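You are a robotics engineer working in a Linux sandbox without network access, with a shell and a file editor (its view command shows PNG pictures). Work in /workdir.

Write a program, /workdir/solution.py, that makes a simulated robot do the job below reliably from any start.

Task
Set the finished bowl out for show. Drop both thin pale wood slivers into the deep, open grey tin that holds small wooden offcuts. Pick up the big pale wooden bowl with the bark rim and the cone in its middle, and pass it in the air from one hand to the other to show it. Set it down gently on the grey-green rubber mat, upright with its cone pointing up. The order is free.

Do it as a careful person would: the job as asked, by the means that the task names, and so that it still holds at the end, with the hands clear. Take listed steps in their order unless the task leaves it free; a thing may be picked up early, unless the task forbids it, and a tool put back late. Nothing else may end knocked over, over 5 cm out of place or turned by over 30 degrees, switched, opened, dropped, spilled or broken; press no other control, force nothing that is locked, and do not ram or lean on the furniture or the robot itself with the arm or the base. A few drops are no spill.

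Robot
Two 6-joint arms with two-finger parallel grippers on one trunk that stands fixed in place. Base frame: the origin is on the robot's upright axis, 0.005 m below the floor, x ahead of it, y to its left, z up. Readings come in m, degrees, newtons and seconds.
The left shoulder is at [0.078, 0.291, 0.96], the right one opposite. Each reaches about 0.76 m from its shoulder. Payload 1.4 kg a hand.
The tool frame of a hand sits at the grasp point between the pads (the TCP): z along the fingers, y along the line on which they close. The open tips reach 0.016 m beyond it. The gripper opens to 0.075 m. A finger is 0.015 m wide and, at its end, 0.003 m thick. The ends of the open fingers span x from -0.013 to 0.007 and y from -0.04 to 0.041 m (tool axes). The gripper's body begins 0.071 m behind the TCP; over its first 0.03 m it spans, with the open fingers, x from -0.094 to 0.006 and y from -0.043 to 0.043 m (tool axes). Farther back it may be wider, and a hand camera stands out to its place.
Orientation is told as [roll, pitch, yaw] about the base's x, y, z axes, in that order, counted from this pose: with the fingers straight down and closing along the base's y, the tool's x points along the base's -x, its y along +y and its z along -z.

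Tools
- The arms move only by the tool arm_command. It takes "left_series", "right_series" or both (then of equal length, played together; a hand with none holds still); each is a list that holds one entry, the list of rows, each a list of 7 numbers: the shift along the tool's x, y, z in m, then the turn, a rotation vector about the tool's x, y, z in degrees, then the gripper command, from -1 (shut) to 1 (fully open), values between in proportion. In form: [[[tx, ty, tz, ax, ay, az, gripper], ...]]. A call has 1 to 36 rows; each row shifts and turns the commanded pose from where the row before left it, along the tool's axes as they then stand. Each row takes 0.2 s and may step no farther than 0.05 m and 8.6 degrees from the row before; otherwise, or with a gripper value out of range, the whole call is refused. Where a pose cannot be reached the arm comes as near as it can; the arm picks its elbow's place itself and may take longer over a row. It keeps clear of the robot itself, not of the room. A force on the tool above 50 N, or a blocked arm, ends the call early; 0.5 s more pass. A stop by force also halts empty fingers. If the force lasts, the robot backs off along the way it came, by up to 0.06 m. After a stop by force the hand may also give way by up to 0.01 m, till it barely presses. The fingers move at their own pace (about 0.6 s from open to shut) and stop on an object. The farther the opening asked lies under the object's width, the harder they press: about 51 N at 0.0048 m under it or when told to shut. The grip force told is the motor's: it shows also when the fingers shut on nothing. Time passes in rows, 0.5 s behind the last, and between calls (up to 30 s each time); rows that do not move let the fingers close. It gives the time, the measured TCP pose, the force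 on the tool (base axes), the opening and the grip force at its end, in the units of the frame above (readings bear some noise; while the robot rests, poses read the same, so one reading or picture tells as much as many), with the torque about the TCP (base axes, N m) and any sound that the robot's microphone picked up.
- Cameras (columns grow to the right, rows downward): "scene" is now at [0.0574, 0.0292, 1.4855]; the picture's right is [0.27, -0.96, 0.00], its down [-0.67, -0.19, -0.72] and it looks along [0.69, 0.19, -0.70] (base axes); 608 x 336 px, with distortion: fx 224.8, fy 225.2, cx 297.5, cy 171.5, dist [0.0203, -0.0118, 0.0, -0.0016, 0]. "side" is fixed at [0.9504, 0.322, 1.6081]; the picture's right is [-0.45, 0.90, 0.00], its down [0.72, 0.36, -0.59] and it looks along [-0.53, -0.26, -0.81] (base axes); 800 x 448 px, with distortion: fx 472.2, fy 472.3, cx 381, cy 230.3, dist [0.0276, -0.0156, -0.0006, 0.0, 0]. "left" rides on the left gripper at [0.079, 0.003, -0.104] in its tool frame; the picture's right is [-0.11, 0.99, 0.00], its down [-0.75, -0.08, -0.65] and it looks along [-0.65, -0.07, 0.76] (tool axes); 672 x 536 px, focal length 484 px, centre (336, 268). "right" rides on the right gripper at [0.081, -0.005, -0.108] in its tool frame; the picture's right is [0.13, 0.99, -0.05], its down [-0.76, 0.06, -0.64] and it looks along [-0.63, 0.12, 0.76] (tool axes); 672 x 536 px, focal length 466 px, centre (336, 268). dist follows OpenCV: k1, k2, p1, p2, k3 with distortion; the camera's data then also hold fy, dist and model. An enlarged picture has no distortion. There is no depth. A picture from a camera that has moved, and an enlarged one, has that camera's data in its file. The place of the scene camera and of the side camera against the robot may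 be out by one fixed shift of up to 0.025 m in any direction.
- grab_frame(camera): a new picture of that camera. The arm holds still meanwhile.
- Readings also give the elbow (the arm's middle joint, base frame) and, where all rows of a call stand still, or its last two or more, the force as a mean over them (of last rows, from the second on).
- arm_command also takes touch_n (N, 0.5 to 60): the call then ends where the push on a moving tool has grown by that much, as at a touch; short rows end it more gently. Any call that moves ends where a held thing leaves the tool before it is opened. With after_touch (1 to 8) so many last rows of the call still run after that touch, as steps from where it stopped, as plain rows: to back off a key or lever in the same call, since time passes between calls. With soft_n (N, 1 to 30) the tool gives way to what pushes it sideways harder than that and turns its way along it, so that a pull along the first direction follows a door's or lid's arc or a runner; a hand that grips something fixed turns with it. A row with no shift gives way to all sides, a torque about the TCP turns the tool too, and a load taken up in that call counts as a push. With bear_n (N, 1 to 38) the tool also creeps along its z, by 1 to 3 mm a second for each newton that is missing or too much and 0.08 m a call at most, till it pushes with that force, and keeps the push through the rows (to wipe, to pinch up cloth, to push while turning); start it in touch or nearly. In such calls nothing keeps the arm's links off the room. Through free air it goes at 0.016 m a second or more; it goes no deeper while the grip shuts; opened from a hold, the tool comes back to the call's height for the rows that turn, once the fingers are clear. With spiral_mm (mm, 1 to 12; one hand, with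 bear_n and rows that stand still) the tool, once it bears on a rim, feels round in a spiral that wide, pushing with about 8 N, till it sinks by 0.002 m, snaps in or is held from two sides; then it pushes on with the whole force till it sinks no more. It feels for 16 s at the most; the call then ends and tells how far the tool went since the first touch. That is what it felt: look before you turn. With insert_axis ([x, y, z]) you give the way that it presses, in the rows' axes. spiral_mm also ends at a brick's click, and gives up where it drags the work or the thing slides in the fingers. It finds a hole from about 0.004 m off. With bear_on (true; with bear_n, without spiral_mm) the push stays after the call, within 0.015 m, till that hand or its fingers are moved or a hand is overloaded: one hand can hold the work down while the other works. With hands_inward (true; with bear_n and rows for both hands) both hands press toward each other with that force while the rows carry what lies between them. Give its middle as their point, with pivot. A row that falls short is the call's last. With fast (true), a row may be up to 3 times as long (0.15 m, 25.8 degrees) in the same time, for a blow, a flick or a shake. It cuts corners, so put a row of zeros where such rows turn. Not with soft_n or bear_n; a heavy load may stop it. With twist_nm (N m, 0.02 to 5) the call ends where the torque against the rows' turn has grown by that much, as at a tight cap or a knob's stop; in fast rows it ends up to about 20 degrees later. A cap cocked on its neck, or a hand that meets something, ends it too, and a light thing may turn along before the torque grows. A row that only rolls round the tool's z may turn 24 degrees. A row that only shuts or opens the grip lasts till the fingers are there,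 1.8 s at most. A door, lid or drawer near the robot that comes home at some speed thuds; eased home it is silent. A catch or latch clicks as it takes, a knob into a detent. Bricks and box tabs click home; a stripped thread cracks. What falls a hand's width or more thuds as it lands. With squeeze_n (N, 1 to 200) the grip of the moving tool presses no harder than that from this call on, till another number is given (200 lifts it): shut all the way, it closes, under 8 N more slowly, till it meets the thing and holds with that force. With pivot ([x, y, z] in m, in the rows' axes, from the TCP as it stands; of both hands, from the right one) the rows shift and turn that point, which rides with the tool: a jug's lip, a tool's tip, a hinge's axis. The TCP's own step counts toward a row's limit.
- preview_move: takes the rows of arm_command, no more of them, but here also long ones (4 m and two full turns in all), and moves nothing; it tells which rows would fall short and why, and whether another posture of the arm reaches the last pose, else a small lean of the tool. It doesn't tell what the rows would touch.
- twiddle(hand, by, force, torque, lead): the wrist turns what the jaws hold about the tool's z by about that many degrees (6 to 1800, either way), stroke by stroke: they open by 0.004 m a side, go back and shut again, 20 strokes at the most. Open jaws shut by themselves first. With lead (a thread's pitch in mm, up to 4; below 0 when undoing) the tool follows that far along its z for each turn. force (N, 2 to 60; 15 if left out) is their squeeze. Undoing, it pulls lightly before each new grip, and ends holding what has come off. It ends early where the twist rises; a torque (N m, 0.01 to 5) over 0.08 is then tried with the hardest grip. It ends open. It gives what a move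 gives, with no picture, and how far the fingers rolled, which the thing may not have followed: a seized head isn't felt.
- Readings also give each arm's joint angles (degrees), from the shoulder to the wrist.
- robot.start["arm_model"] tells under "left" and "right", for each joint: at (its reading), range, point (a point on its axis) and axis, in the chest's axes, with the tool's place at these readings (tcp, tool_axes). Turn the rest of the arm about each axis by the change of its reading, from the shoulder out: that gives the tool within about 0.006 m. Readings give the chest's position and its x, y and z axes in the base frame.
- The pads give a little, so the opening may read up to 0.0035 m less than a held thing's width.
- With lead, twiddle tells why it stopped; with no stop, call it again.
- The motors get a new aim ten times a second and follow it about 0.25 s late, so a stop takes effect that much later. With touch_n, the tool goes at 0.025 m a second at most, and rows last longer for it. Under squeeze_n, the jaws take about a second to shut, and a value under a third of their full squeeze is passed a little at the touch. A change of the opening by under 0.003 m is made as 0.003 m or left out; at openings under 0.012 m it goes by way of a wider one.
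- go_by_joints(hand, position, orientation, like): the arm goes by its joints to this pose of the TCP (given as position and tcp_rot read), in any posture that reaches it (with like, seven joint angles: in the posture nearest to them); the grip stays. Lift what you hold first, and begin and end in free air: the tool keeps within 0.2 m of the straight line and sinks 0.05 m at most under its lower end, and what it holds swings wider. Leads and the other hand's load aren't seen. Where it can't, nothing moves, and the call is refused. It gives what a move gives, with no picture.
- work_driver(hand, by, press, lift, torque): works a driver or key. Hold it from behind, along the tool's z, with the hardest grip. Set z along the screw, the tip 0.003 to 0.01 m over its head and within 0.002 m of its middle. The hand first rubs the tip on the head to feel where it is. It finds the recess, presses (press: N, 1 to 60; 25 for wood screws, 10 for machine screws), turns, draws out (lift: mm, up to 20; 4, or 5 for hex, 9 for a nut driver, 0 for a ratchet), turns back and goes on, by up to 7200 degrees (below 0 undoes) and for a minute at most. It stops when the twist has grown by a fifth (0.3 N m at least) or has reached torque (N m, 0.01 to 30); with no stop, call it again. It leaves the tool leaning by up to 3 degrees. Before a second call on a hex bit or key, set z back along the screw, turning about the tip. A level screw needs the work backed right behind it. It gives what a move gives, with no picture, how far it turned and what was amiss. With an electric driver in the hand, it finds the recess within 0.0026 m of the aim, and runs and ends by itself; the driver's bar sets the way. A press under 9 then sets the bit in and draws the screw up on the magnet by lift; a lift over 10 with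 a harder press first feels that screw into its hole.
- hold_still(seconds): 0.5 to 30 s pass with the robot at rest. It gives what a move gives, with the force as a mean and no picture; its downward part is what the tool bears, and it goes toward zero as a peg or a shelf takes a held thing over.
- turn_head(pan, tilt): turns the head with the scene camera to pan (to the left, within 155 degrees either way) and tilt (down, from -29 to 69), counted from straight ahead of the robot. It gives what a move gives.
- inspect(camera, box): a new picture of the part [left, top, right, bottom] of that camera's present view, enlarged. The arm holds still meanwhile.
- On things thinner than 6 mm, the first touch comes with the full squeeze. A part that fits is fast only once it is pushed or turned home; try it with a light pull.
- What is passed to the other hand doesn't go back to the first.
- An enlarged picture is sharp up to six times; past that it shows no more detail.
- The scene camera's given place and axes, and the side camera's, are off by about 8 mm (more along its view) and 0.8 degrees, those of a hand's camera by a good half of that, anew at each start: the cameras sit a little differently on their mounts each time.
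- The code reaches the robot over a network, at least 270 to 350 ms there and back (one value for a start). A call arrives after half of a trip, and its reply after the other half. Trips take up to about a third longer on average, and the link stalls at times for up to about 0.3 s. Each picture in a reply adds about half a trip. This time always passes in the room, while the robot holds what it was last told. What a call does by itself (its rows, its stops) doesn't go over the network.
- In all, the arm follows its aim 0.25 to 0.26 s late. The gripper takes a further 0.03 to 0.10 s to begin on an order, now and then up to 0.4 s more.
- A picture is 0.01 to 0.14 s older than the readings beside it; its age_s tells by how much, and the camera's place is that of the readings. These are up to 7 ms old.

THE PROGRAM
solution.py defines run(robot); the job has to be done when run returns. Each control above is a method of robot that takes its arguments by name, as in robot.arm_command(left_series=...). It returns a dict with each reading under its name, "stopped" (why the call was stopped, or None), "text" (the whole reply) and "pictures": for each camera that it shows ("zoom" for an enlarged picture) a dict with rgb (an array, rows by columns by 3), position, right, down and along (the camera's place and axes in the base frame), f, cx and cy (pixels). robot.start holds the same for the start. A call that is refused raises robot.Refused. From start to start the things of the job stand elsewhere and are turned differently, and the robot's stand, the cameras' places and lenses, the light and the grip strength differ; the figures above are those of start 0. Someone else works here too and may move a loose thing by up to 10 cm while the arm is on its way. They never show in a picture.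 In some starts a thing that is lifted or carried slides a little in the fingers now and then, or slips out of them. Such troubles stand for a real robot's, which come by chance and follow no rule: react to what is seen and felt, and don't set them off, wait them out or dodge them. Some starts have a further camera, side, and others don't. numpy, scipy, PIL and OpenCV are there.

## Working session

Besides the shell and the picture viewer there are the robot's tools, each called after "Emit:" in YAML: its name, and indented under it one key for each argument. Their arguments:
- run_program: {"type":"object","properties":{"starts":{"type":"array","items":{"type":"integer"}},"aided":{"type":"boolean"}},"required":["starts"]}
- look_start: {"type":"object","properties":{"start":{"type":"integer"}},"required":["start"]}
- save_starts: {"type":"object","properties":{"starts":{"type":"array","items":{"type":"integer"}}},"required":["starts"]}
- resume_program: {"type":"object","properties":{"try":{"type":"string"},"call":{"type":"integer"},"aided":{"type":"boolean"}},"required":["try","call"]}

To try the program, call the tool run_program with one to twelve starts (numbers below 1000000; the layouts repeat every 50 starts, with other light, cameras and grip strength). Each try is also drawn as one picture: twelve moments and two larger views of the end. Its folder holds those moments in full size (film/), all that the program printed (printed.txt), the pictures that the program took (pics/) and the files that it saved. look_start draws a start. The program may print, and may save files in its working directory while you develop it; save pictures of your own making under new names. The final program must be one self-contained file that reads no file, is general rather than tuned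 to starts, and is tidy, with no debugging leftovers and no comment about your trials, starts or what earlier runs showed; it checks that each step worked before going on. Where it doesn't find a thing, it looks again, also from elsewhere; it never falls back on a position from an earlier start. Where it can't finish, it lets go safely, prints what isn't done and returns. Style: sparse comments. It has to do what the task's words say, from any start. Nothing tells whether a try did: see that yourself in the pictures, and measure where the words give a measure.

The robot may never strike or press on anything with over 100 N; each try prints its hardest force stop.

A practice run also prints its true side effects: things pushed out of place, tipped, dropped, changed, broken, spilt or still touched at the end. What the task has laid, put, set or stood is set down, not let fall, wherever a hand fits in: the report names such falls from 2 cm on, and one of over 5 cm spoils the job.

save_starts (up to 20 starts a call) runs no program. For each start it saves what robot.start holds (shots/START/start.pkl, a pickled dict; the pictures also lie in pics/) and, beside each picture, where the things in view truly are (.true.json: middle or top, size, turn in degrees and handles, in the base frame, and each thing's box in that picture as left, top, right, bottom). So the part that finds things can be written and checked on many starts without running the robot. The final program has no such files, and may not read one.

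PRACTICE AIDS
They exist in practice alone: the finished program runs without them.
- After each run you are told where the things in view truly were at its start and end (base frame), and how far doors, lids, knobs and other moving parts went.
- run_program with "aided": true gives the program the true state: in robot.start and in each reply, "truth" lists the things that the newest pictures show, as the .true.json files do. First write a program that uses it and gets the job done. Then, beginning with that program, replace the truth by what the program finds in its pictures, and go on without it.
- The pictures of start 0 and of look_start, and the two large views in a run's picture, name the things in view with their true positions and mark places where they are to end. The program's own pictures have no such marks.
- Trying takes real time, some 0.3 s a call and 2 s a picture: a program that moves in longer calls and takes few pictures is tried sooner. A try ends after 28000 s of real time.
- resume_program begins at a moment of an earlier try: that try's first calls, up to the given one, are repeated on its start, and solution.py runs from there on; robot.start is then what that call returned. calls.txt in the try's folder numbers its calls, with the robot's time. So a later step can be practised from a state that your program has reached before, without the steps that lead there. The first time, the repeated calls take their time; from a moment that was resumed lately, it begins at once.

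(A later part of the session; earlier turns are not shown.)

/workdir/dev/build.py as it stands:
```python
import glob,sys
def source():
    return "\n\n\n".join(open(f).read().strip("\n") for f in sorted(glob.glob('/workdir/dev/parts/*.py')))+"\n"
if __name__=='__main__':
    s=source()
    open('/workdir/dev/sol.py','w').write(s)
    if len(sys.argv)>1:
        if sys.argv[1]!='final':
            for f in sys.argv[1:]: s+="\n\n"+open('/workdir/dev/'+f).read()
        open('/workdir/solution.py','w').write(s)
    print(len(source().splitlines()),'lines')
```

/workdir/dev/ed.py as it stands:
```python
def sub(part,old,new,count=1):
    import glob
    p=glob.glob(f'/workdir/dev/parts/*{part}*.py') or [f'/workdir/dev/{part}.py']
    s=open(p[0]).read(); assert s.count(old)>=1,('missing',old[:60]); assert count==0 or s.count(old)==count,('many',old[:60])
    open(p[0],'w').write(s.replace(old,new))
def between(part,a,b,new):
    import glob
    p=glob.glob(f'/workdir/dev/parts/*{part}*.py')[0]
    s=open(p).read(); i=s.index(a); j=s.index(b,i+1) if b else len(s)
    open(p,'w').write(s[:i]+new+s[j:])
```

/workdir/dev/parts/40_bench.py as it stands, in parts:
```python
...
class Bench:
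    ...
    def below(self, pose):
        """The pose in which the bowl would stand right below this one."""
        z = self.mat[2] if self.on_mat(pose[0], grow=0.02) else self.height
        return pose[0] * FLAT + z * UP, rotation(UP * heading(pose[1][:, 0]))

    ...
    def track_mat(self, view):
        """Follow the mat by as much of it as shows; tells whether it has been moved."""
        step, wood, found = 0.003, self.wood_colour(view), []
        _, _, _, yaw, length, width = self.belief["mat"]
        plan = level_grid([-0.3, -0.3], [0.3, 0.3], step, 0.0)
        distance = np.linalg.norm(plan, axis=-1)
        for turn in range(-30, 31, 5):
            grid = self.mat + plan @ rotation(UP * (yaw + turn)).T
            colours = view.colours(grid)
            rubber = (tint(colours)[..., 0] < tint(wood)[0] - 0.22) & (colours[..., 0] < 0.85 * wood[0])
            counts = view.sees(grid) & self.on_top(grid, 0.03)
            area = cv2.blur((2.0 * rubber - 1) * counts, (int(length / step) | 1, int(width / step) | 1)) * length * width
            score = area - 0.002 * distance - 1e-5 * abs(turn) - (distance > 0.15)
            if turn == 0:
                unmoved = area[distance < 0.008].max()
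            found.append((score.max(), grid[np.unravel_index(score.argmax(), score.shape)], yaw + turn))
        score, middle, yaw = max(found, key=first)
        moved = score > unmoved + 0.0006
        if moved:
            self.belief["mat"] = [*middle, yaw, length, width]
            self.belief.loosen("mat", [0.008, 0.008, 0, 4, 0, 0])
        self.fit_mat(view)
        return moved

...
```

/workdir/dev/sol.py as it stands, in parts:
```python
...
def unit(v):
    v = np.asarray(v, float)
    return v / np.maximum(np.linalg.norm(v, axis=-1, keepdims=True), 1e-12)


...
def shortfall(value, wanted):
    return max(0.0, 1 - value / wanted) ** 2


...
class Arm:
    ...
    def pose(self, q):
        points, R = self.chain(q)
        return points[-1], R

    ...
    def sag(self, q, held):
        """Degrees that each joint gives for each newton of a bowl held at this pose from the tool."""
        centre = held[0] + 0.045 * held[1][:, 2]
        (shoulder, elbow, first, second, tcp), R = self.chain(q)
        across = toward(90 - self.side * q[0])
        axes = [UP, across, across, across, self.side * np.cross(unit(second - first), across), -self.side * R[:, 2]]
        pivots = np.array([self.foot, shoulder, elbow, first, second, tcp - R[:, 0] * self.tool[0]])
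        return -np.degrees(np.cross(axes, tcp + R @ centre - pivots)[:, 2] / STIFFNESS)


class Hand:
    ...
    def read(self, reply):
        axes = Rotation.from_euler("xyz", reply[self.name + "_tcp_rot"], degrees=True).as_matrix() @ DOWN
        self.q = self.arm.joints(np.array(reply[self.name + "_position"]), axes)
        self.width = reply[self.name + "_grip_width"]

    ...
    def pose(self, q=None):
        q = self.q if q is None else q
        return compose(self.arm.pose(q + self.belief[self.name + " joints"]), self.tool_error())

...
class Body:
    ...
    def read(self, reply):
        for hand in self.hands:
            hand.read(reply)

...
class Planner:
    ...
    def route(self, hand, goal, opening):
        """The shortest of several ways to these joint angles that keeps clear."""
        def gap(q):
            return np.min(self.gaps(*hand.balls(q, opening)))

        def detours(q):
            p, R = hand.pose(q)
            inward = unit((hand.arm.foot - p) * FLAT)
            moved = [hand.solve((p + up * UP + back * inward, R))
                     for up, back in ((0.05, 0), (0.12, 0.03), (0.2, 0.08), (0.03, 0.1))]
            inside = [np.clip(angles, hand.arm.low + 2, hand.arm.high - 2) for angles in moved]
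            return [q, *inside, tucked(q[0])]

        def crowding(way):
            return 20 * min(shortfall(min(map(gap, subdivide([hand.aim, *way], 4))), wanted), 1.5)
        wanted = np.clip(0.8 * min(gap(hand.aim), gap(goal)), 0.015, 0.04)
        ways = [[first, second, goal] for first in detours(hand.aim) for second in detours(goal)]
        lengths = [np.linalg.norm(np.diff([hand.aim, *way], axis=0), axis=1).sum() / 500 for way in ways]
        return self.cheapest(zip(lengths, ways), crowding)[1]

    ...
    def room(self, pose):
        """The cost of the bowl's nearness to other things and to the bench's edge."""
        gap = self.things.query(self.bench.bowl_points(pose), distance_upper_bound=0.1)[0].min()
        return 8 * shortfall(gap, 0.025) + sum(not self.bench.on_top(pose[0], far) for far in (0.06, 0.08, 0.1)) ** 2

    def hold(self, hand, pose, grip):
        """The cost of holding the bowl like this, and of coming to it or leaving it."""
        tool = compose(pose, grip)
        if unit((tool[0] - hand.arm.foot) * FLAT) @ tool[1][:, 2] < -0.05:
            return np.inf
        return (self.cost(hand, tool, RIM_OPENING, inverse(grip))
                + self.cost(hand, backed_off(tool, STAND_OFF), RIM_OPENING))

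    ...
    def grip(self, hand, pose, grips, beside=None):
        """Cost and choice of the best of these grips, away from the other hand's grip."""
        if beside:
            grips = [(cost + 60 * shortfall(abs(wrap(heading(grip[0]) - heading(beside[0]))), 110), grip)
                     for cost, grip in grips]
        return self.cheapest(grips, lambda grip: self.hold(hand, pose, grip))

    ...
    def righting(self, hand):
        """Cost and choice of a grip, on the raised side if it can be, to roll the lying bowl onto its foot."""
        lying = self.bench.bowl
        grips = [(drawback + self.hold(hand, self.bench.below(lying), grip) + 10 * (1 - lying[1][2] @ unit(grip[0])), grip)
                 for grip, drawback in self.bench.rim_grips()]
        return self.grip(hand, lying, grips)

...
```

Emit:
run_program:
  starts: [50,51,52,53,54,55,56,57,58,59,60,77]
  aided: true

```text
start 50: the program ran to its end; ended at 275 s after 151 calls; force stops 0; side effects: none; picture: runs/019_start50/film.png
truly, at the start (base frame, m): wood sliver middle [0.492, 0.045, 0.769], turned 2.0 degrees; scrap tin middle [0.556, -0.194, 0.789], turned -117.0 degrees; wood sliver middle [0.492, -0.04, 0.769], turned 2.0 degrees; volcano bowl middle [0.521, 0.315, 0.82], turned -83.0 degrees; rubber mat top [0.52, 0.007, 0.767], turned 0.0 degrees; parted off stub middle [0.545, -0.178, 0.78], turned -117.0 degrees; parted off stub middle [0.547, -0.211, 0.777], turned -117.0 degrees; rubber mat middle [0.52, 0.007, 0.765], turned 2.0 degrees; parted off stub middle [0.575, -0.193, 0.777], turned -117.0 degrees
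truly, at the end (base frame, m): wood sliver middle [0.561, -0.187, 0.771], turned 32.0 degrees; scrap tin middle [0.556, -0.194, 0.789], turned -117.0 degrees; wood sliver middle [0.562, -0.175, 0.773], turned 91.0 degrees; volcano bowl middle [0.514, 0.005, 0.825], turned -158.0 degrees; rubber mat top [0.52, 0.008, 0.767], turned 0.0 degrees
truly, parts that move: bench cupboard door turns from 0 (shut) to 100 (open) degrees: 0 at the start, 0 to 0 on the way, 0 at the end; top drawer slides from 0 (shut) to 341 (open) mm: 0 at the start, 0 to 0 on the way, 0 at the end; second drawer slides from 0 (shut) to 341 (open) mm: 0 at the start, 0 to 0 on the way, 0 at the end
Setback: the sliver no longer lies where it lay.
Done.

start 51: the program ran to its end; ended at 275 s after 151 calls; force stops 0; side effects: none; picture: runs/019_start51/film.png
truly, at the start (base frame, m): wood sliver middle [0.418, 0.091, 0.748], turned 5.0 degrees; scrap tin middle [0.376, -0.121, 0.768], turned 72.0 degrees; wood sliver middle [0.422, 0.007, 0.748], turned 5.0 degrees; volcano bowl middle [0.448, 0.326, 0.798], turned -177.0 degrees; rubber mat top [0.447, 0.055, 0.746], turned 3.0 degrees; parted off stub middle [0.357, -0.125, 0.757], turned 72.0 degrees; parted off stub middle [0.382, -0.102, 0.755], turned 72.0 degrees; parted off stub middle [0.389, -0.136, 0.757], turned 72.0 degrees; rubber mat middle [0.447, 0.055, 0.743], turned 5.0 degrees; lid middle [0.708, 0.259, 0.828], turned 97.0 degrees; oil applicator middle [0.621, -0.176, 0.76], turned -32.0 degrees; green dye bottle middle [0.708, 0.259, 0.786], turned 97.0 degrees; lid middle [0.762, 0.153, 0.974], turned 131.0 degrees
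truly, at the end (base frame, m): wood sliver middle [0.383, -0.119, 0.749], turned 42.0 degrees; scrap tin middle [0.376, -0.121, 0.768], turned 72.0 degrees; wood sliver middle [0.382, -0.125, 0.749], turned 42.0 degrees; volcano bowl middle [0.447, 0.053, 0.802], turned -177.0 degrees; rubber mat top [0.448, 0.056, 0.746], turned 3.0 degrees
truly, parts that move: top drawer slides from 0 (shut) to 336 (open) mm: 0 at the start, 0 to 0 on the way, 0 at the end; bench cupboard door turns from 0 (shut) to 100 (open) degrees: 0 at the start, 0 to 0 on the way, 0 at the end; second drawer slides from 0 (shut) to 336 (open) mm: 0 at the start, 0 to 0 on the way, 0 at the end
Setback: the sliver no longer lies where it lay.
Done.

start 52: the program ran to its end; ended at 227 s after 132 calls; force stops 0; side effects: none; picture: runs/019_start52/film.png
truly, at the start (base frame, m): wood sliver middle [0.477, -0.159, 0.879], turned -10.0 degrees; scrap tin middle [0.47, -0.48, 0.904], turned 36.0 degrees; wood sliver middle [0.457, -0.254, 0.879], turned -10.0 degrees; volcano bowl middle [0.518, 0.115, 0.937], turned 177.0 degrees; rubber mat top [0.5, -0.208, 0.877], turned -12.0 degrees; rubber mat middle [0.5, -0.208, 0.874], turned -10.0 degrees; parted off stub middle [0.448, -0.47, 0.89], turned 36.0 degrees; parted off stub middle [0.489, -0.466, 0.888], turned 36.0 degrees; parted off stub middle [0.473, -0.503, 0.892], turned 36.0 degrees; oil applicator middle [0.65, -0.359, 0.893], turned -17.0 degrees; top drawer middle [0.645, 0.398, 0.732], slid to 0.0 (shut 0.0, open 0.389); bench cupboard door middle [0.389, -0.202, 0.484], turned to 0.0 degrees (shut 0.0, open 100.0)
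truly, at the end (base frame, m): wood sliver middle [0.482, -0.481, 0.881], turned -56.0 degrees; scrap tin middle [0.47, -0.48, 0.904], turned 36.0 degrees; wood sliver middle [0.454, -0.497, 0.881], turned 46.0 degrees; volcano bowl middle [0.499, -0.208, 0.942], turned 117.0 degrees; rubber mat top [0.5, -0.208, 0.877], turned -12.0 degrees; parted off stub middle [0.448, -0.47, 0.89], turned 36.0 degrees; parted off stub middle [0.473, -0.503, 0.892], turned 36.0 degrees; parted off stub middle [0.489, -0.466, 0.888], turned 36.0 degrees
truly, parts that move: top drawer slides from 0 (shut) to 389 (open) mm: 0 at the start, 0 to 0 on the way, 0 at the end; bench cupboard door turns from 0 (shut) to 100 (open) degrees: 0 at the start, 0 to 0 on the way, 0 at the end; second drawer slides from 0 (shut) to 389 (open) mm: 0 at the start, 0 to 0 on the way, 0 at the end
Done.

start 53: the program ran to its end; ended at 292 s after 154 calls; force stops 0; side effects: none; picture: runs/019_start53/film.png
truly, at the start (base frame, m): wood sliver middle [0.443, 0.113, 0.829], turned 4.0 degrees; scrap tin middle [0.432, -0.194, 0.851], turned 151.0 degrees; wood sliver middle [0.447, 0.02, 0.829], turned 4.0 degrees; volcano bowl middle [0.452, 0.356, 0.884], turned 8.0 degrees; rubber mat top [0.476, 0.073, 0.827], turned 2.0 degrees; parted off stub middle [0.433, -0.216, 0.839], turned 151.0 degrees; parted off stub middle [0.413, -0.184, 0.837], turned 151.0 degrees; parted off stub middle [0.45, -0.183, 0.841], turned 151.0 degrees; glue bottle middle [0.615, -0.238, 0.919], turned 43.0 degrees; felt wax applicator middle [0.668, -0.325, 0.843], turned 43.0 degrees
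truly, at the end (base frame, m): wood sliver middle [0.435, -0.201, 0.831], turned -9.0 degrees; scrap tin middle [0.432, -0.194, 0.851], turned 151.0 degrees; wood sliver middle [0.444, -0.193, 0.844], turned 70.0 degrees; volcano bowl middle [0.475, 0.07, 0.89], turned -37.0 degrees; rubber mat top [0.476, 0.073, 0.827], turned 2.0 degrees; parted off stub middle [0.432, -0.216, 0.839], turned 151.0 degrees
truly, parts that move: bench cupboard door turns from 0 (shut) to 100 (open) degrees: 0 at the start, 0 to 0 on the way, 0 at the end; top drawer slides from 0 (shut) to 372 (open) mm: 0 at the start, 0 to 0 on the way, 0 at the end; second drawer slides from 0 (shut) to 372 (open) mm: 0 at the start, 0 to 0 on the way, 0 at the end
Setback: the sliver no longer lies where it lay.
Done.

start 54: the program ran to its end; ended at 280 s after 152 calls; force stops 0; side effects: none; picture: runs/019_start54/film.png
truly, at the start (base frame, m): wood sliver middle [0.544, -0.038, 0.791], turned -1.0 degrees; scrap tin middle [0.481, -0.304, 0.813], turned -60.0 degrees; wood sliver middle [0.54, -0.125, 0.791], turned -1.0 degrees; volcano bowl middle [0.551, 0.225, 0.843], turned 86.0 degrees; rubber mat top [0.571, -0.078, 0.789], turned -3.0 degrees; lid middle [0.527, 0.552, 1.011], turned 22.0 degrees; parted off stub middle [0.46, -0.304, 0.802], turned -60.0 degrees; deionised water bottle middle [0.527, 0.552, 0.901], turned 22.0 degrees; parted off stub middle [0.491, -0.286, 0.8], turned -60.0 degrees; parted off stub middle [0.492, -0.322, 0.799], turned -60.0 degrees; rubber mat middle [0.571, -0.078, 0.787], turned -1.0 degrees; polish cap middle [0.643, 0.501, 0.885], turned -41.0 degrees; polish can middle [0.643, 0.501, 0.831], turned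 -41.0 degrees
truly, at the end (base frame, m): wood sliver middle [0.491, -0.299, 0.796], turned -12.0 degrees; scrap tin middle [0.481, -0.304, 0.813], turned -60.0 degrees; wood sliver middle [0.492, -0.306, 0.79], turned -3.0 degrees; volcano bowl middle [0.574, -0.074, 0.848], turned -19.0 degrees; rubber mat top [0.573, -0.078, 0.789], turned -3.0 degrees; lid middle [0.527, 0.552, 1.011], turned 22.0 degrees; deionised water bottle middle [0.527, 0.552, 0.901], turned 22.0 degrees; parted off stub middle [0.46, -0.304, 0.802], turned -60.0 degrees
truly, parts that move: bench cupboard door turns from 0 (shut) to 100 (open) degrees: 0 at the start, 0 to 0 on the way, 0 at the end; top drawer slides from 0 (shut) to 349 (open) mm: 0 at the start, 0 to 0 on the way, 0 at the end
Setback: the sliver no longer lies where it lay.
Done.

start 55: the program ran to its end; ended at 261 s after 134 calls; force stops 0; side effects: none; picture: runs/019_start55/film.png
truly, at the start (base frame, m): wood sliver middle [0.424, 0.154, 0.772], turned 7.0 degrees; scrap tin middle [0.439, -0.133, 0.793], turned -167.0 degrees; wood sliver middle [0.431, 0.067, 0.772], turned 7.0 degrees; volcano bowl middle [0.498, 0.416, 0.824], turned -176.0 degrees; rubber mat top [0.456, 0.118, 0.771], turned 5.0 degrees; parted off stub middle [0.453, -0.148, 0.782], turned -167.0 degrees; parted off stub middle [0.419, -0.138, 0.781], turned -167.0 degrees; parted off stub middle [0.445, -0.114, 0.782], turned -167.0 degrees; felt wax applicator middle [0.633, -0.203, 0.784], turned 45.0 degrees; rubber mat middle [0.456, 0.118, 0.768], turned 7.0 degrees; mount board show card middle [0.715, -0.285, 0.766], turned -82.0 degrees; oil applicator middle [0.699, -0.021, 0.784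], turned 33.0 degrees; rubber stamp middle [0.818, -0.254, 0.803], turned -84.0 degrees
truly, at the end (base frame, m): wood sliver middle [0.44, -0.139, 0.774], turned 40.0 degrees; scrap tin middle [0.439, -0.133, 0.793], turned -167.0 degrees; wood sliver middle [0.432, -0.152, 0.771], turned 79.0 degrees; volcano bowl middle [0.452, 0.124, 0.829], turned 111.0 degrees; rubber mat top [0.456, 0.122, 0.771], turned 5.0 degrees; glue bottle middle [0.384, 0.68, 0.849], turned 114.0 degrees
truly, parts that move: bench cupboard door turns from 0 (shut) to 100 (open) degrees: 0 at the start, 0 to 0 on the way, 0 at the end; top drawer slides from 0 (shut) to 347 (open) mm: 0 at the start, 0 to 0 on the way, 0 at the end; second drawer slides from 0 (shut) to 347 (open) mm: 0 at the start, 0 to 0 on the way, 0 at the end
Done.

start 56: the program ran to its end; ended at 251 s after 135 calls; force stops 0; side effects: none; picture: runs/019_start56/film.png
truly, at the start (base frame, m): wood sliver middle [0.501, 0.02, 0.76], turned 1.0 degrees; scrap tin middle [0.494, -0.297, 0.781], turned 149.0 degrees; wood sliver middle [0.5, -0.064, 0.76], turned 1.0 degrees; volcano bowl middle [0.48, 0.355, 0.81], turned -166.0 degrees; rubber mat top [0.528, -0.018, 0.758], turned -1.0 degrees; rubber mat middle [0.528, -0.018, 0.756], turned 1.0 degrees; parted off stub middle [0.511, -0.287, 0.772], turned 149.0 degrees; parted off stub middle [0.494, -0.318, 0.769], turned 149.0 degrees
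truly, at the end (base frame, m): wood sliver middle [0.496, -0.304, 0.763], turned -7.0 degrees; scrap tin middle [0.494, -0.297, 0.781], turned 149.0 degrees; wood sliver middle [0.507, -0.304, 0.759], turned -25.0 degrees; volcano bowl middle [0.527, -0.017, 0.815], turned 150.0 degrees; rubber mat top [0.53, -0.016, 0.758], turned -1.0 degrees
truly, parts that move: bench cupboard door turns from 0 (shut) to 100 (open) degrees: 0 at the start, 0 to 0 on the way, 0 at the end; top drawer slides from 0 (shut) to 336 (open) mm: 0 at the start, 0 to 0 on the way, 0 at the end; second drawer slides from 0 (shut) to 336 (open) mm: 0 at the start, 0 to 0 on the way, 0 at the end; third drawer slides from 0 (shut) to 336 (open) mm: 0 at the start, 0 to 0 on the way, 0 at the end
Done.

start 57: the program ran to its end; ended at 270 s after 148 calls; force stops 0; side effects: none; picture: runs/019_start57/film.png
truly, at the start (base frame, m): wood sliver middle [0.477, 0.027, 0.85], turned 5.0 degrees; scrap tin middle [0.638, -0.185, 0.874], turned 97.0 degrees; wood sliver middle [0.482, -0.066, 0.85], turned 5.0 degrees; volcano bowl middle [0.474, 0.327, 0.906], turned 92.0 degrees; rubber mat top [0.511, -0.013, 0.848], turned 3.0 degrees; parted off stub middle [0.62, -0.199, 0.859], turned 97.0 degrees; lid middle [0.425, 0.641, 0.94], turned 132.0 degrees; parted off stub middle [0.659, -0.194, 0.861], turned 97.0 degrees; green dye bottle middle [0.425, 0.641, 0.893], turned 132.0 degrees; rubber mat middle [0.511, -0.013, 0.846], turned 5.0 degrees; felt wax applicator middle [0.743, -0.316, 0.864], turned 29.0 degrees; oil applicator middle [0.767, -0.198, 0.864], turned 66.0 degrees; mount board show card middle [0.761, -0.459, 0.844], turned -84.0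 degrees; bench cupboard door middle [0.417, -0.155, 0.469], turned to 0.0 degrees (shut 0.0, open 100.0)
truly, at the end (base frame, m): wood sliver middle [0.643, -0.178, 0.849], turned 11.0 degrees; scrap tin middle [0.638, -0.185, 0.874], turned 97.0 degrees; wood sliver middle [0.648, -0.175, 0.853], turned 34.0 degrees; volcano bowl middle [0.507, -0.017, 0.911], turned 16.0 degrees; rubber mat top [0.511, -0.012, 0.848], turned 3.0 degrees; lid middle [0.425, 0.641, 0.94], turned 132.0 degrees; green dye bottle middle [0.425, 0.641, 0.893], turned 132.0 degrees
truly, parts that move: bench cupboard door turns from 0 (shut) to 100 (open) degrees: 0 at the start, 0 to 0 on the way, 0 at the end; top drawer slides from 0 (shut) to 375 (open) mm: 0 at the start, 0 to 0 on the way, 0 at the end; second drawer slides from 0 (shut) to 375 (open) mm: 0 at the start, 0 to 0 on the way, 0 at the end
Setback: the sliver no longer lies where it lay.
Done.

start 58: the program ran to its end; ended at 276 s after 150 calls; force stops 0; side effects: none; picture: runs/019_start58/film.png
truly, at the start (base frame, m): wood sliver middle [0.503, 0.07, 0.776], turned -8.0 degrees; scrap tin middle [0.602, -0.166, 0.796], turned 72.0 degrees; wood sliver middle [0.487, -0.015, 0.776], turned -8.0 degrees; volcano bowl middle [0.544, 0.385, 0.827], turned 77.0 degrees; rubber mat top [0.524, 0.027, 0.774], turned -10.0 degrees; rubber mat middle [0.524, 0.027, 0.771], turned -8.0 degrees; parted off stub middle [0.583, -0.17, 0.784], turned 72.0 degrees; parted off stub middle [0.609, -0.147, 0.783], turned 72.0 degrees; parted off stub middle [0.616, -0.181, 0.786], turned 72.0 degrees; lid middle [0.574, -0.354, 0.859], turned 19.0 degrees
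truly, at the end (base frame, m): wood sliver middle [0.604, -0.175, 0.78], turned 44.0 degrees; scrap tin middle [0.602, -0.166, 0.796], turned 72.0 degrees; wood sliver middle [0.618, -0.163, 0.774], turned 16.0 degrees; volcano bowl middle [0.523, 0.027, 0.831], turned -13.0 degrees; rubber mat top [0.525, 0.031, 0.774], turned -10.0 degrees
truly, parts that move: bench cupboard door turns from 0 (shut) to 100 (open) degrees: 0 at the start, 0 to 0 on the way, 0 at the end; top drawer slides from 0 (shut) to 342 (open) mm: 0 at the start, 0 to 0 on the way, 0 at the end; second drawer slides from 0 (shut) to 342 (open) mm: 0 at the start, 0 to 0 on the way, 0 at the end
Setback: the sliver no longer lies where it lay.
Done.

start 59: the program ran to its end; ended at 270 s after 149 calls; force stops 0; side effects: none; picture: runs/019_start59/film.png
truly, at the start (base frame, m): wood sliver middle [0.468, -0.17, 0.784], turned 4.0 degrees; scrap tin middle [0.47, -0.404, 0.805], turned 46.0 degrees; wood sliver middle [0.471, -0.257, 0.784], turned 4.0 degrees; volcano bowl middle [0.502, 0.08, 0.835], turned 178.0 degrees; rubber mat top [0.498, -0.208, 0.782], turned 2.0 degrees; parted off stub middle [0.45, -0.399, 0.792], turned 46.0 degrees; rubber mat middle [0.498, -0.208, 0.779], turned 4.0 degrees; parted off stub middle [0.484, -0.389, 0.792], turned 46.0 degrees; parted off stub middle [0.476, -0.423, 0.794], turned 46.0 degrees
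truly, at the end (base frame, m): wood sliver middle [0.475, -0.4, 0.789], turned -48.0 degrees; scrap tin middle [0.47, -0.404, 0.805], turned 46.0 degrees; wood sliver middle [0.483, -0.406, 0.782], turned -11.0 degrees; volcano bowl middle [0.493, -0.204, 0.84], turned 104.0 degrees; rubber mat top [0.498, -0.208, 0.782], turned 2.0 degrees; parted off stub middle [0.45, -0.399, 0.792], turned 46.0 degrees; parted off stub middle [0.476, -0.423, 0.794], turned 46.0 degrees; parted off stub middle [0.484, -0.389, 0.792], turned 46.0 degrees
truly, parts that move: bench cupboard door turns from 0 (shut) to 100 (open) degrees: 0 at the start, 0 to 0 on the way, 0 at the end; top drawer slides from 0 (shut) to 347 (open) mm: 0 at the start, 0 to 0 on the way, 0 at the end; second drawer slides from 0 (shut) to 347 (open) mm: 0 at the start, 0 to 0 on the way, 0 at the end
Setback: the bowl no longer stands where it stood.
Done.

start 60: the program ran to its end; ended at 252 s after 136 calls; force stops 0; side effects: none; picture: runs/019_start60/film.png
truly, at the start (base frame, m): wood sliver middle [0.471, 0.043, 0.845], turned -5.0 degrees; scrap tin middle [0.476, -0.312, 0.868], turned 20.0 degrees; wood sliver middle [0.46, -0.05, 0.845], turned -5.0 degrees; volcano bowl middle [0.504, 0.41, 0.901], turned 95.0 degrees; rubber mat top [0.497, -0.002, 0.843], turned -7.0 degrees; parted off stub middle [0.472, -0.334, 0.857], turned 20.0 degrees; parted off stub middle [0.496, -0.305, 0.853], turned 20.0 degrees; felt wax applicator middle [0.65, -0.35, 0.857], turned 22.0 degrees; rubber mat middle [0.497, -0.002, 0.841], turned -5.0 degrees; oil applicator middle [0.73, -0.296, 0.857], turned 10.0 degrees; top drawer middle [0.595, 0.421, 0.702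], slid to 0.0 (shut 0.0, open 0.376); mount board show card middle [0.718, -0.497, 0.839], turned -89.0 degrees; bench cupboard door middle [0.392, -0.177, 0.462], turned to 0.0 degrees (shut 0.0, open 100.0); second drawer middle [0.594, 0.421, 0.569], slid to 0.0 (shut 0.0, open 0.376)
truly, at the end (base frame, m): wood sliver middle [0.464, -0.314, 0.851], turned -14.0 degrees; scrap tin middle [0.476, -0.312, 0.868], turned 20.0 degrees; wood sliver middle [0.469, -0.312, 0.844], turned 46.0 degrees; volcano bowl middle [0.499, 0.003, 0.907], turned 5.0 degrees; rubber mat top [0.5, 0.005, 0.843], turned -7.0 degrees; parted off stub middle [0.472, -0.335, 0.857], turned 20.0 degrees; parted off stub middle [0.496, -0.305, 0.853], turned 20.0 degrees
truly, parts that move: top drawer slides from 0 (shut) to 376 (open) mm: 0 at the start, 0 to 0 on the way, 0 at the end; bench cupboard door turns from 0 (shut) to 100 (open) degrees: 0 at the start, 0 to 0 on the way, 0 at the end; second drawer slides from 0 (shut) to 376 (open) mm: 0 at the start, 0 to 0 on the way, 0 at the end
Done.

start 77: the program ran to its end; ended at 244 s after 135 calls; force stops 0; side effects: none; picture: runs/019_start77/film.png
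truly, at the start (base frame, m): wood sliver middle [0.477, -0.103, 0.863], turned 5.0 degrees; scrap tin middle [0.554, -0.434, 0.886], turned -13.0 degrees; wood sliver middle [0.483, -0.199, 0.863], turned 5.0 degrees; volcano bowl middle [0.446, 0.177, 0.921], turned 96.0 degrees; rubber mat top [0.512, -0.144, 0.861], turned 3.0 degrees; parted off stub middle [0.547, -0.412, 0.874], turned -13.0 degrees; rubber mat middle [0.512, -0.144, 0.858], turned 5.0 degrees; parted off stub middle [0.539, -0.45, 0.874], turned -13.0 degrees; parted off stub middle [0.576, -0.439, 0.872], turned -13.0 degrees; felt wax applicator middle [0.694, -0.278, 0.876], turned -63.0 degrees; polish cap middle [0.528, 0.489, 0.969], turned -152.0 degrees; polish can middle [0.528, 0.489, 0.909], turned -152.0 degrees; mount board show card middle [0.76, -0.392, 0.856], turned -81.0 degrees; oil applicator middle [0.779, -0.198, 0.876], turned -15.0 degrees; top drawer middle [0.536, 0.526, 0.716], slid to 0.0 (shut 0.0, open 0.387)
truly, at the end (base frame, m): wood sliver middle [0.549, -0.439, 0.868], turned -51.0 degrees; scrap tin middle [0.554, -0.434, 0.886], turned -13.0 degrees; wood sliver middle [0.546, -0.433, 0.861], turned -39.0 degrees; volcano bowl middle [0.509, -0.14, 0.926], turned -9.0 degrees; rubber mat top [0.512, -0.143, 0.861], turned 3.0 degrees; polish cap middle [0.528, 0.489, 0.969], turned -152.0 degrees; polish can middle [0.528, 0.489, 0.909], turned -152.0 degrees; parted off stub middle [0.539, -0.45, 0.874], turned -13.0 degrees
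truly, parts that move: top drawer slides from 0 (shut) to 387 (open) mm: 0 at the start, 0 to 0 on the way, 0 at the end; bench cupboard door turns from 0 (shut) to 100 (open) degrees: 0 at the start, 0 to 0 on the way, 0 at the end
Done.
```

```bash
cd /workdir/dev; python summ.py 019; cd ../runs; for s in 50 51 53 54 57 58; do grep "slivers scene" 019_start$s/out.txt | head -2 | cut -c1-140; done
```

```text
019_start50 pinch 0.00768r 0.167r 0.0522r 0.0479r 0.0534r hand 1.2 F8 e15 sh 0.93 0.95 0.81 tilt 3
       22 36 recover (the sliver no longer lies where it lay)
      151 270 fit mat scene FAILED err [-1 2 8]
019_start51 pinch 0.0495r 0.0477r 0.0503r 0.0626r 0.0637r hand 2.07 F10 e16 sh 0.89 0.97 0.72 tilt 2
       22 37 recover (the sliver no longer lies where it lay)
      151 271 fit mat scene FAILED err [0 -1 1]
019_start52 pinch 0.013r 0.0142r 0.0116r hand 0.568 F9 e11 sh 0.96 0.93 0.74 tilt 4
019_start53 pinch 0.0141r 0.373r 0.0608r 0.372r 0.372r hand 2.22 F10 e17 sh 0.94 0.91 0.81 tilt 3
       23 39 recover (the sliver no longer lies where it lay)
019_start54 pinch 0.000466r 0.119r 0.129r 5.97e-07r hand 2.39 F9 e16 sh 0.94 0.98 0.85 tilt 3
       52 90 recover (the sliver no longer lies where it lay)
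      138 250 fit mat scene FAILED err [-9 5 -0]
019_start55 pinch 0.0244r 0.382r 0.39r hand 2.27 F11 e16 sh 0.93 0.89 0.75 tilt 3
019_start56 pinch 1.56e-05r 0.04r 0.04r hand 0.463 F11 e13 sh 0.92 0.95 0.86 tilt 3
       8 20 fit mat left FAILED err [-18 4 42]
019_start57 pinch 0.644r 0.409r 0.644r 0.325r 0.645r hand 1.05 F15 e13 sh 0.93 0.88 0.81 tilt 3
       23 38 recover (the sliver no longer lies where it lay)
019_start58 pinch 0.198r 0.623r 0.6r 0.203r 0.623r hand 0.702 F10 e16 sh 0.94 0.89 0.78 tilt 4
       23 39 recover (the sliver no longer lies where it lay)
      150 272 fit mat scene FAILED err [-2 3 -1]
019_start59 pinch 0.0182r 0.0198r 0.0202r hand 0.837 0.797 F11 e22 sh 0.95 0.97 0.91 tilt 5
       88 143 fit bowl scene FAILED [494 82 -0][-0.0 -0.4 -0.2] true [596 47 -1] tilt 0 yaw 178.0
       88 143 recover (the bowl no longer stands where it stood)
      136 242 fit mat scene FAILED err [-8 6 1]
019_start60 pinch 0.00186r 0.162r 0.263r hand 1.13 F8 e14 sh 0.95 0.9 0.82 tilt 3
019_start77 pinch 0.187r 0.538r 0.563r hand 1.02 F9 e13 sh 0.96 0.94 0.84 tilt 3
 17    19       slivers scene [('[500 -35 774]', -178, 33, '[8 5 5]'), ('[499 51 774]', -178, 52, '[7 6 5]')]
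 33    46       slivers scene [('[559 -48 779]', 179, 33, '[3 5 10]'), ('[494 50 779]', -178, 51, '[2 5 10]')]
 17    20       slivers scene [('[423 11 750]', -177, 33, '[1 4 2]'), ('[420 94 750]', -176, 53, '[2 3 2]')]
 33    48       slivers scene [('[421 9 750]', -177, 34, '[-1 2 2]'), ('[465 32 750]', 180, 52, '[-1 1 2]')]
 17    19       slivers scene [('[438 22 839]', -177, 35, '[-9 2 10]'), ('[434 113 839]', -176, 56, '[-9 -0 10]')]
 34    50       slivers scene [('[509 -15 834]', 180, 35, '[-9 2 5]'), ('[436 114 834]', -176, 58, '[-7 1 5]')]
 17    20       slivers scene [('[533 -120 794]', 178, 35, '[-7 5 3]'), ('[537 -33 794]', 178, 55, '[-7 5 3]')]
 46    72       slivers scene [('[536 -31 792]', 178, 56, '[-9 5 1]')]
 17    19       slivers scene [('[490 -59 865]', -176, 37, '[8 7 15]'), ('[484 34 865]', -175, 60, '[7 7 15]')]
 34    48       slivers scene [('[486 -60 863]', -176, 37, '[4 6 13]'), ('[550 -29 863]', -177, 59, '[3 6 13]')]
 17    20       slivers scene [('[488 -9 772]', 171, 34, '[1 6 -4]'), ('[504 76 772]', 170, 54, '[1 6 -4]')]
 34    49       slivers scene [('[500 76 776]', 171, 53, '[-3 6 -0]'), ('[556 -27 776]', 170, 33, '[-3 5 -0]')]
```

```bash
cd /workdir/dev; python build.py; awk 'length>120{print FILENAME":"FNR": "$0}' parts/*.py; python - <<'E'
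import ast,re,collections
src=open('sol.py').read(); t=ast.parse(src)
names=[n.name for n in ast.walk(t) if isinstance(n,(ast.FunctionDef,ast.ClassDef))]+[x.id for n in t.body if isinstance(n,ast.Assign) for tg in n.targets for x in ast.walk(tg) if isinstance(x,ast.Name)]
print([n for n in set(names) if len(re.findall(r'\b'+n+r'\b',src))<2 and not n.startswith('__')])
for f in ast.walk(t):
    if isinstance(f,ast.FunctionDef):
        st={n.id for n in ast.walk(f) if isinstance(n,ast.Name) and isinstance(n.ctx,ast.Store)}|{a.arg for a in f.args.args}
        ld={n.id for n in ast.walk(f) if isinstance(n,ast.Name) and isinstance(n.ctx,ast.Load)}
        if st-ld-{'_','self'}: print(f.name,st-ld-{'_','self'})
        sh=st&{n.name for n in t.body if isinstance(n,ast.FunctionDef)}
        if sh: print('shadow',f.name,sh)
A=collections.Counter(n.attr for n in ast.walk(t) if isinstance(n,ast.Attribute) and isinstance(n.ctx,ast.Load))
print({n.attr for n in ast.walk(t) if isinstance(n,ast.Attribute) and isinstance(n.ctx,ast.Store)}-set(A))
E
grep -n "#" sol.py; cd ../runs; awk '$1>=35 && $1<=47' 019_start57/out.txt | cut -c1-140
```

```text
1681 lines
parts/40_bench.py:128:             area = cv2.blur((2.0 * rubber - 1) * counts, (int(length / step) | 1, int(width / step) | 1)) * length * width
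parts/60_planner.py:125:             own = self.room(pose) + 100 * shortfall(np.linalg.norm(pose[0] - point), 0.25) + 50 * max(pose[0][0] - p[0], 0)
parts/60_planner.py:132:         grips = [(drawback + self.hold(hand, self.bench.below(lying), grip) + 10 * (1 - lying[1][2] @ unit(grip[0])), grip)
['run']
shadow sag {'first'}
shadow route {'first'}
set()
24:STIFFNESS = np.array([80.0, 80.0, 80.0, 10.0, 10.0, 10.0])  # N m per radian
25:# A fingertip as its hand's camera sees it, in tool axes with y counted from the pad.
28:# A finger's cross sections: their z, the x of their far edge and their thickness.
35:# The bowl's rough proportions, in mean radii of its rim, and the rise of its wall.
38:BOWL_WEIGHT = 5.0  # N, a first guess
362:                # Neighbouring edge points err together, so they count as twenty at the most.
1026:        # Against the room behind the bench, a thing cannot be told from nothing.
 35    58         mv r [238 -186 1072] e [0 -2 -0] [-0.0 -0.0 -0.5] q [34 -20 100 78 90 0] w34.2/0 F [2 -0 1] 
 36    62         mv r [516 -35 964] e [-4 -4 2] [0.2 0.2 0.1] q [34 38 61 49 105 28] w34.2/0 F [-5 -4 -2] 
 37    62       fit mat right 1.00 err [2 6 12]
 37    62       slivers right [('[547 -30 864]', -177, 60, '[-0 5 14]')]
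 38    65       mv r [540 -31 917] e [-1 -0 7] [0.5 -0.5 -0.3] q [33 44 61 42 105 27] w34.2/0 F [-2 -1 2] 
 39    65       fit mat right 1.00 err [0 6 13]
 39    65       slivers right [('[545 -31 865]', -177, 60, '[-2 4 15]')]
 40    68       mv r [539 -30 894] e [-1 1 8] [0.5 -0.6 -0.2] q [33 44 66 37 105 27] w24.5/0 F [-0 0 2] 
 41    70       mv r [538 -32 884] e [-1 -0 -2] [-0.2 0.1 0.3] q [32 45 66 36 105 26] w24.5/0 F [-2 -1 1] 
 42    70       fit mat right 1.00 err [-0 5 13]
 42    70       slivers right [('[487 -61 865]', -177, 23, '[5 5 15]'), ('[544 -31 865]', -177, 60, '[-3 4 15]')]
 43    73       mv r [540 -31 877] e [1 0 9] [0.1 -0.6 0.1] q [32 45 68 34 105 26] w24.5/0 F [2 2 7] 
 44    76       mv r [544 -29 877] e [6 2 9] [0.9 -2.1 -0.1] q [32 45 69 31 105 26] w9.0/34 F [-3 -1 2] 
 45    79       mv r [537 -34 922] e [-1 -2 -8] [-0.5 0.4 0.1] q [32 45 59 45 105 26] w9.0/34 F [-2 -2 -3] 
 45    79     bin_sliver (right,3.27,30)
 45    79       travel (right,([0.632 -0.181 0.974],R(z12,x-168)),0)
 46    83         mv r [632 -183 967] e [-0 -2 -8] [-0.1 1.0 -0.3] q [12 43 57 36 90 1] w9.0/33 F [8 2 2] 
 46    83       reach_into_tin (right,R(z12,x-168))
 47    83         fit tin right 0.81 err [0 3]
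```

```bash
cd /workdir/dev; cat > /tmp/e.py <<'E'
from ed import *
sub('40_bench','''            area = cv2.blur((2.0 * rubber - 1) * counts, (int(length / step) | 1, int(width / step) | 1)) * length * width
''','''            area = cv2.blur((2.0 * rubber - 1) * counts, window) * length * width
''')
sub('40_bench','''        distance = np.linalg.norm(plan, axis=-1)
''','''        distance, window = np.linalg.norm(plan, axis=-1), (int(length / step) | 1, int(width / step) | 1)
''')
sub('60_planner','''            own = self.room(pose) + 100 * shortfall(np.linalg.norm(pose[0] - point), 0.25) + 50 * max(pose[0][0] - p[0], 0)
''','''            own = (self.room(pose) + 100 * shortfall(np.linalg.norm(pose[0] - point), 0.25)
                   + 50 * max(pose[0][0] - p[0], 0))
''')
sub('60_planner','''        lying = self.bench.bowl
        grips = [(drawback + self.hold(hand, self.bench.below(lying), grip) + 10 * (1 - lying[1][2] @ unit(grip[0])), grip)
''','''        lying, upright = self.bench.bowl, self.bench.below(self.bench.bowl)
        grips = [(drawback + self.hold(hand, upright, grip) + 10 * (1 - lying[1][2] @ unit(grip[0])), grip)
''')
sub('60_planner','ways = [[first, second, goal] for first in detours(hand.aim) for second in detours(goal)]','ways = [[leaving, coming, goal] for leaving in detours(hand.aim) for coming in detours(goal)]')
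sub('30_arm','(shoulder, elbow, first, second, tcp), R','(shoulder, elbow, wrist, knuckle, tcp), R')
sub('30_arm','unit(second - first)','unit(knuckle - wrist)')
sub('30_arm','elbow, first, second, tcp - R','elbow, wrist, knuckle, tcp - R')
E
PYTHONPATH=. python /tmp/e.py; awk 'length>120{print FILENAME":"FNR": "$0}' parts/*.py; python build.py dbg.py
```

```text
1682 lines
```

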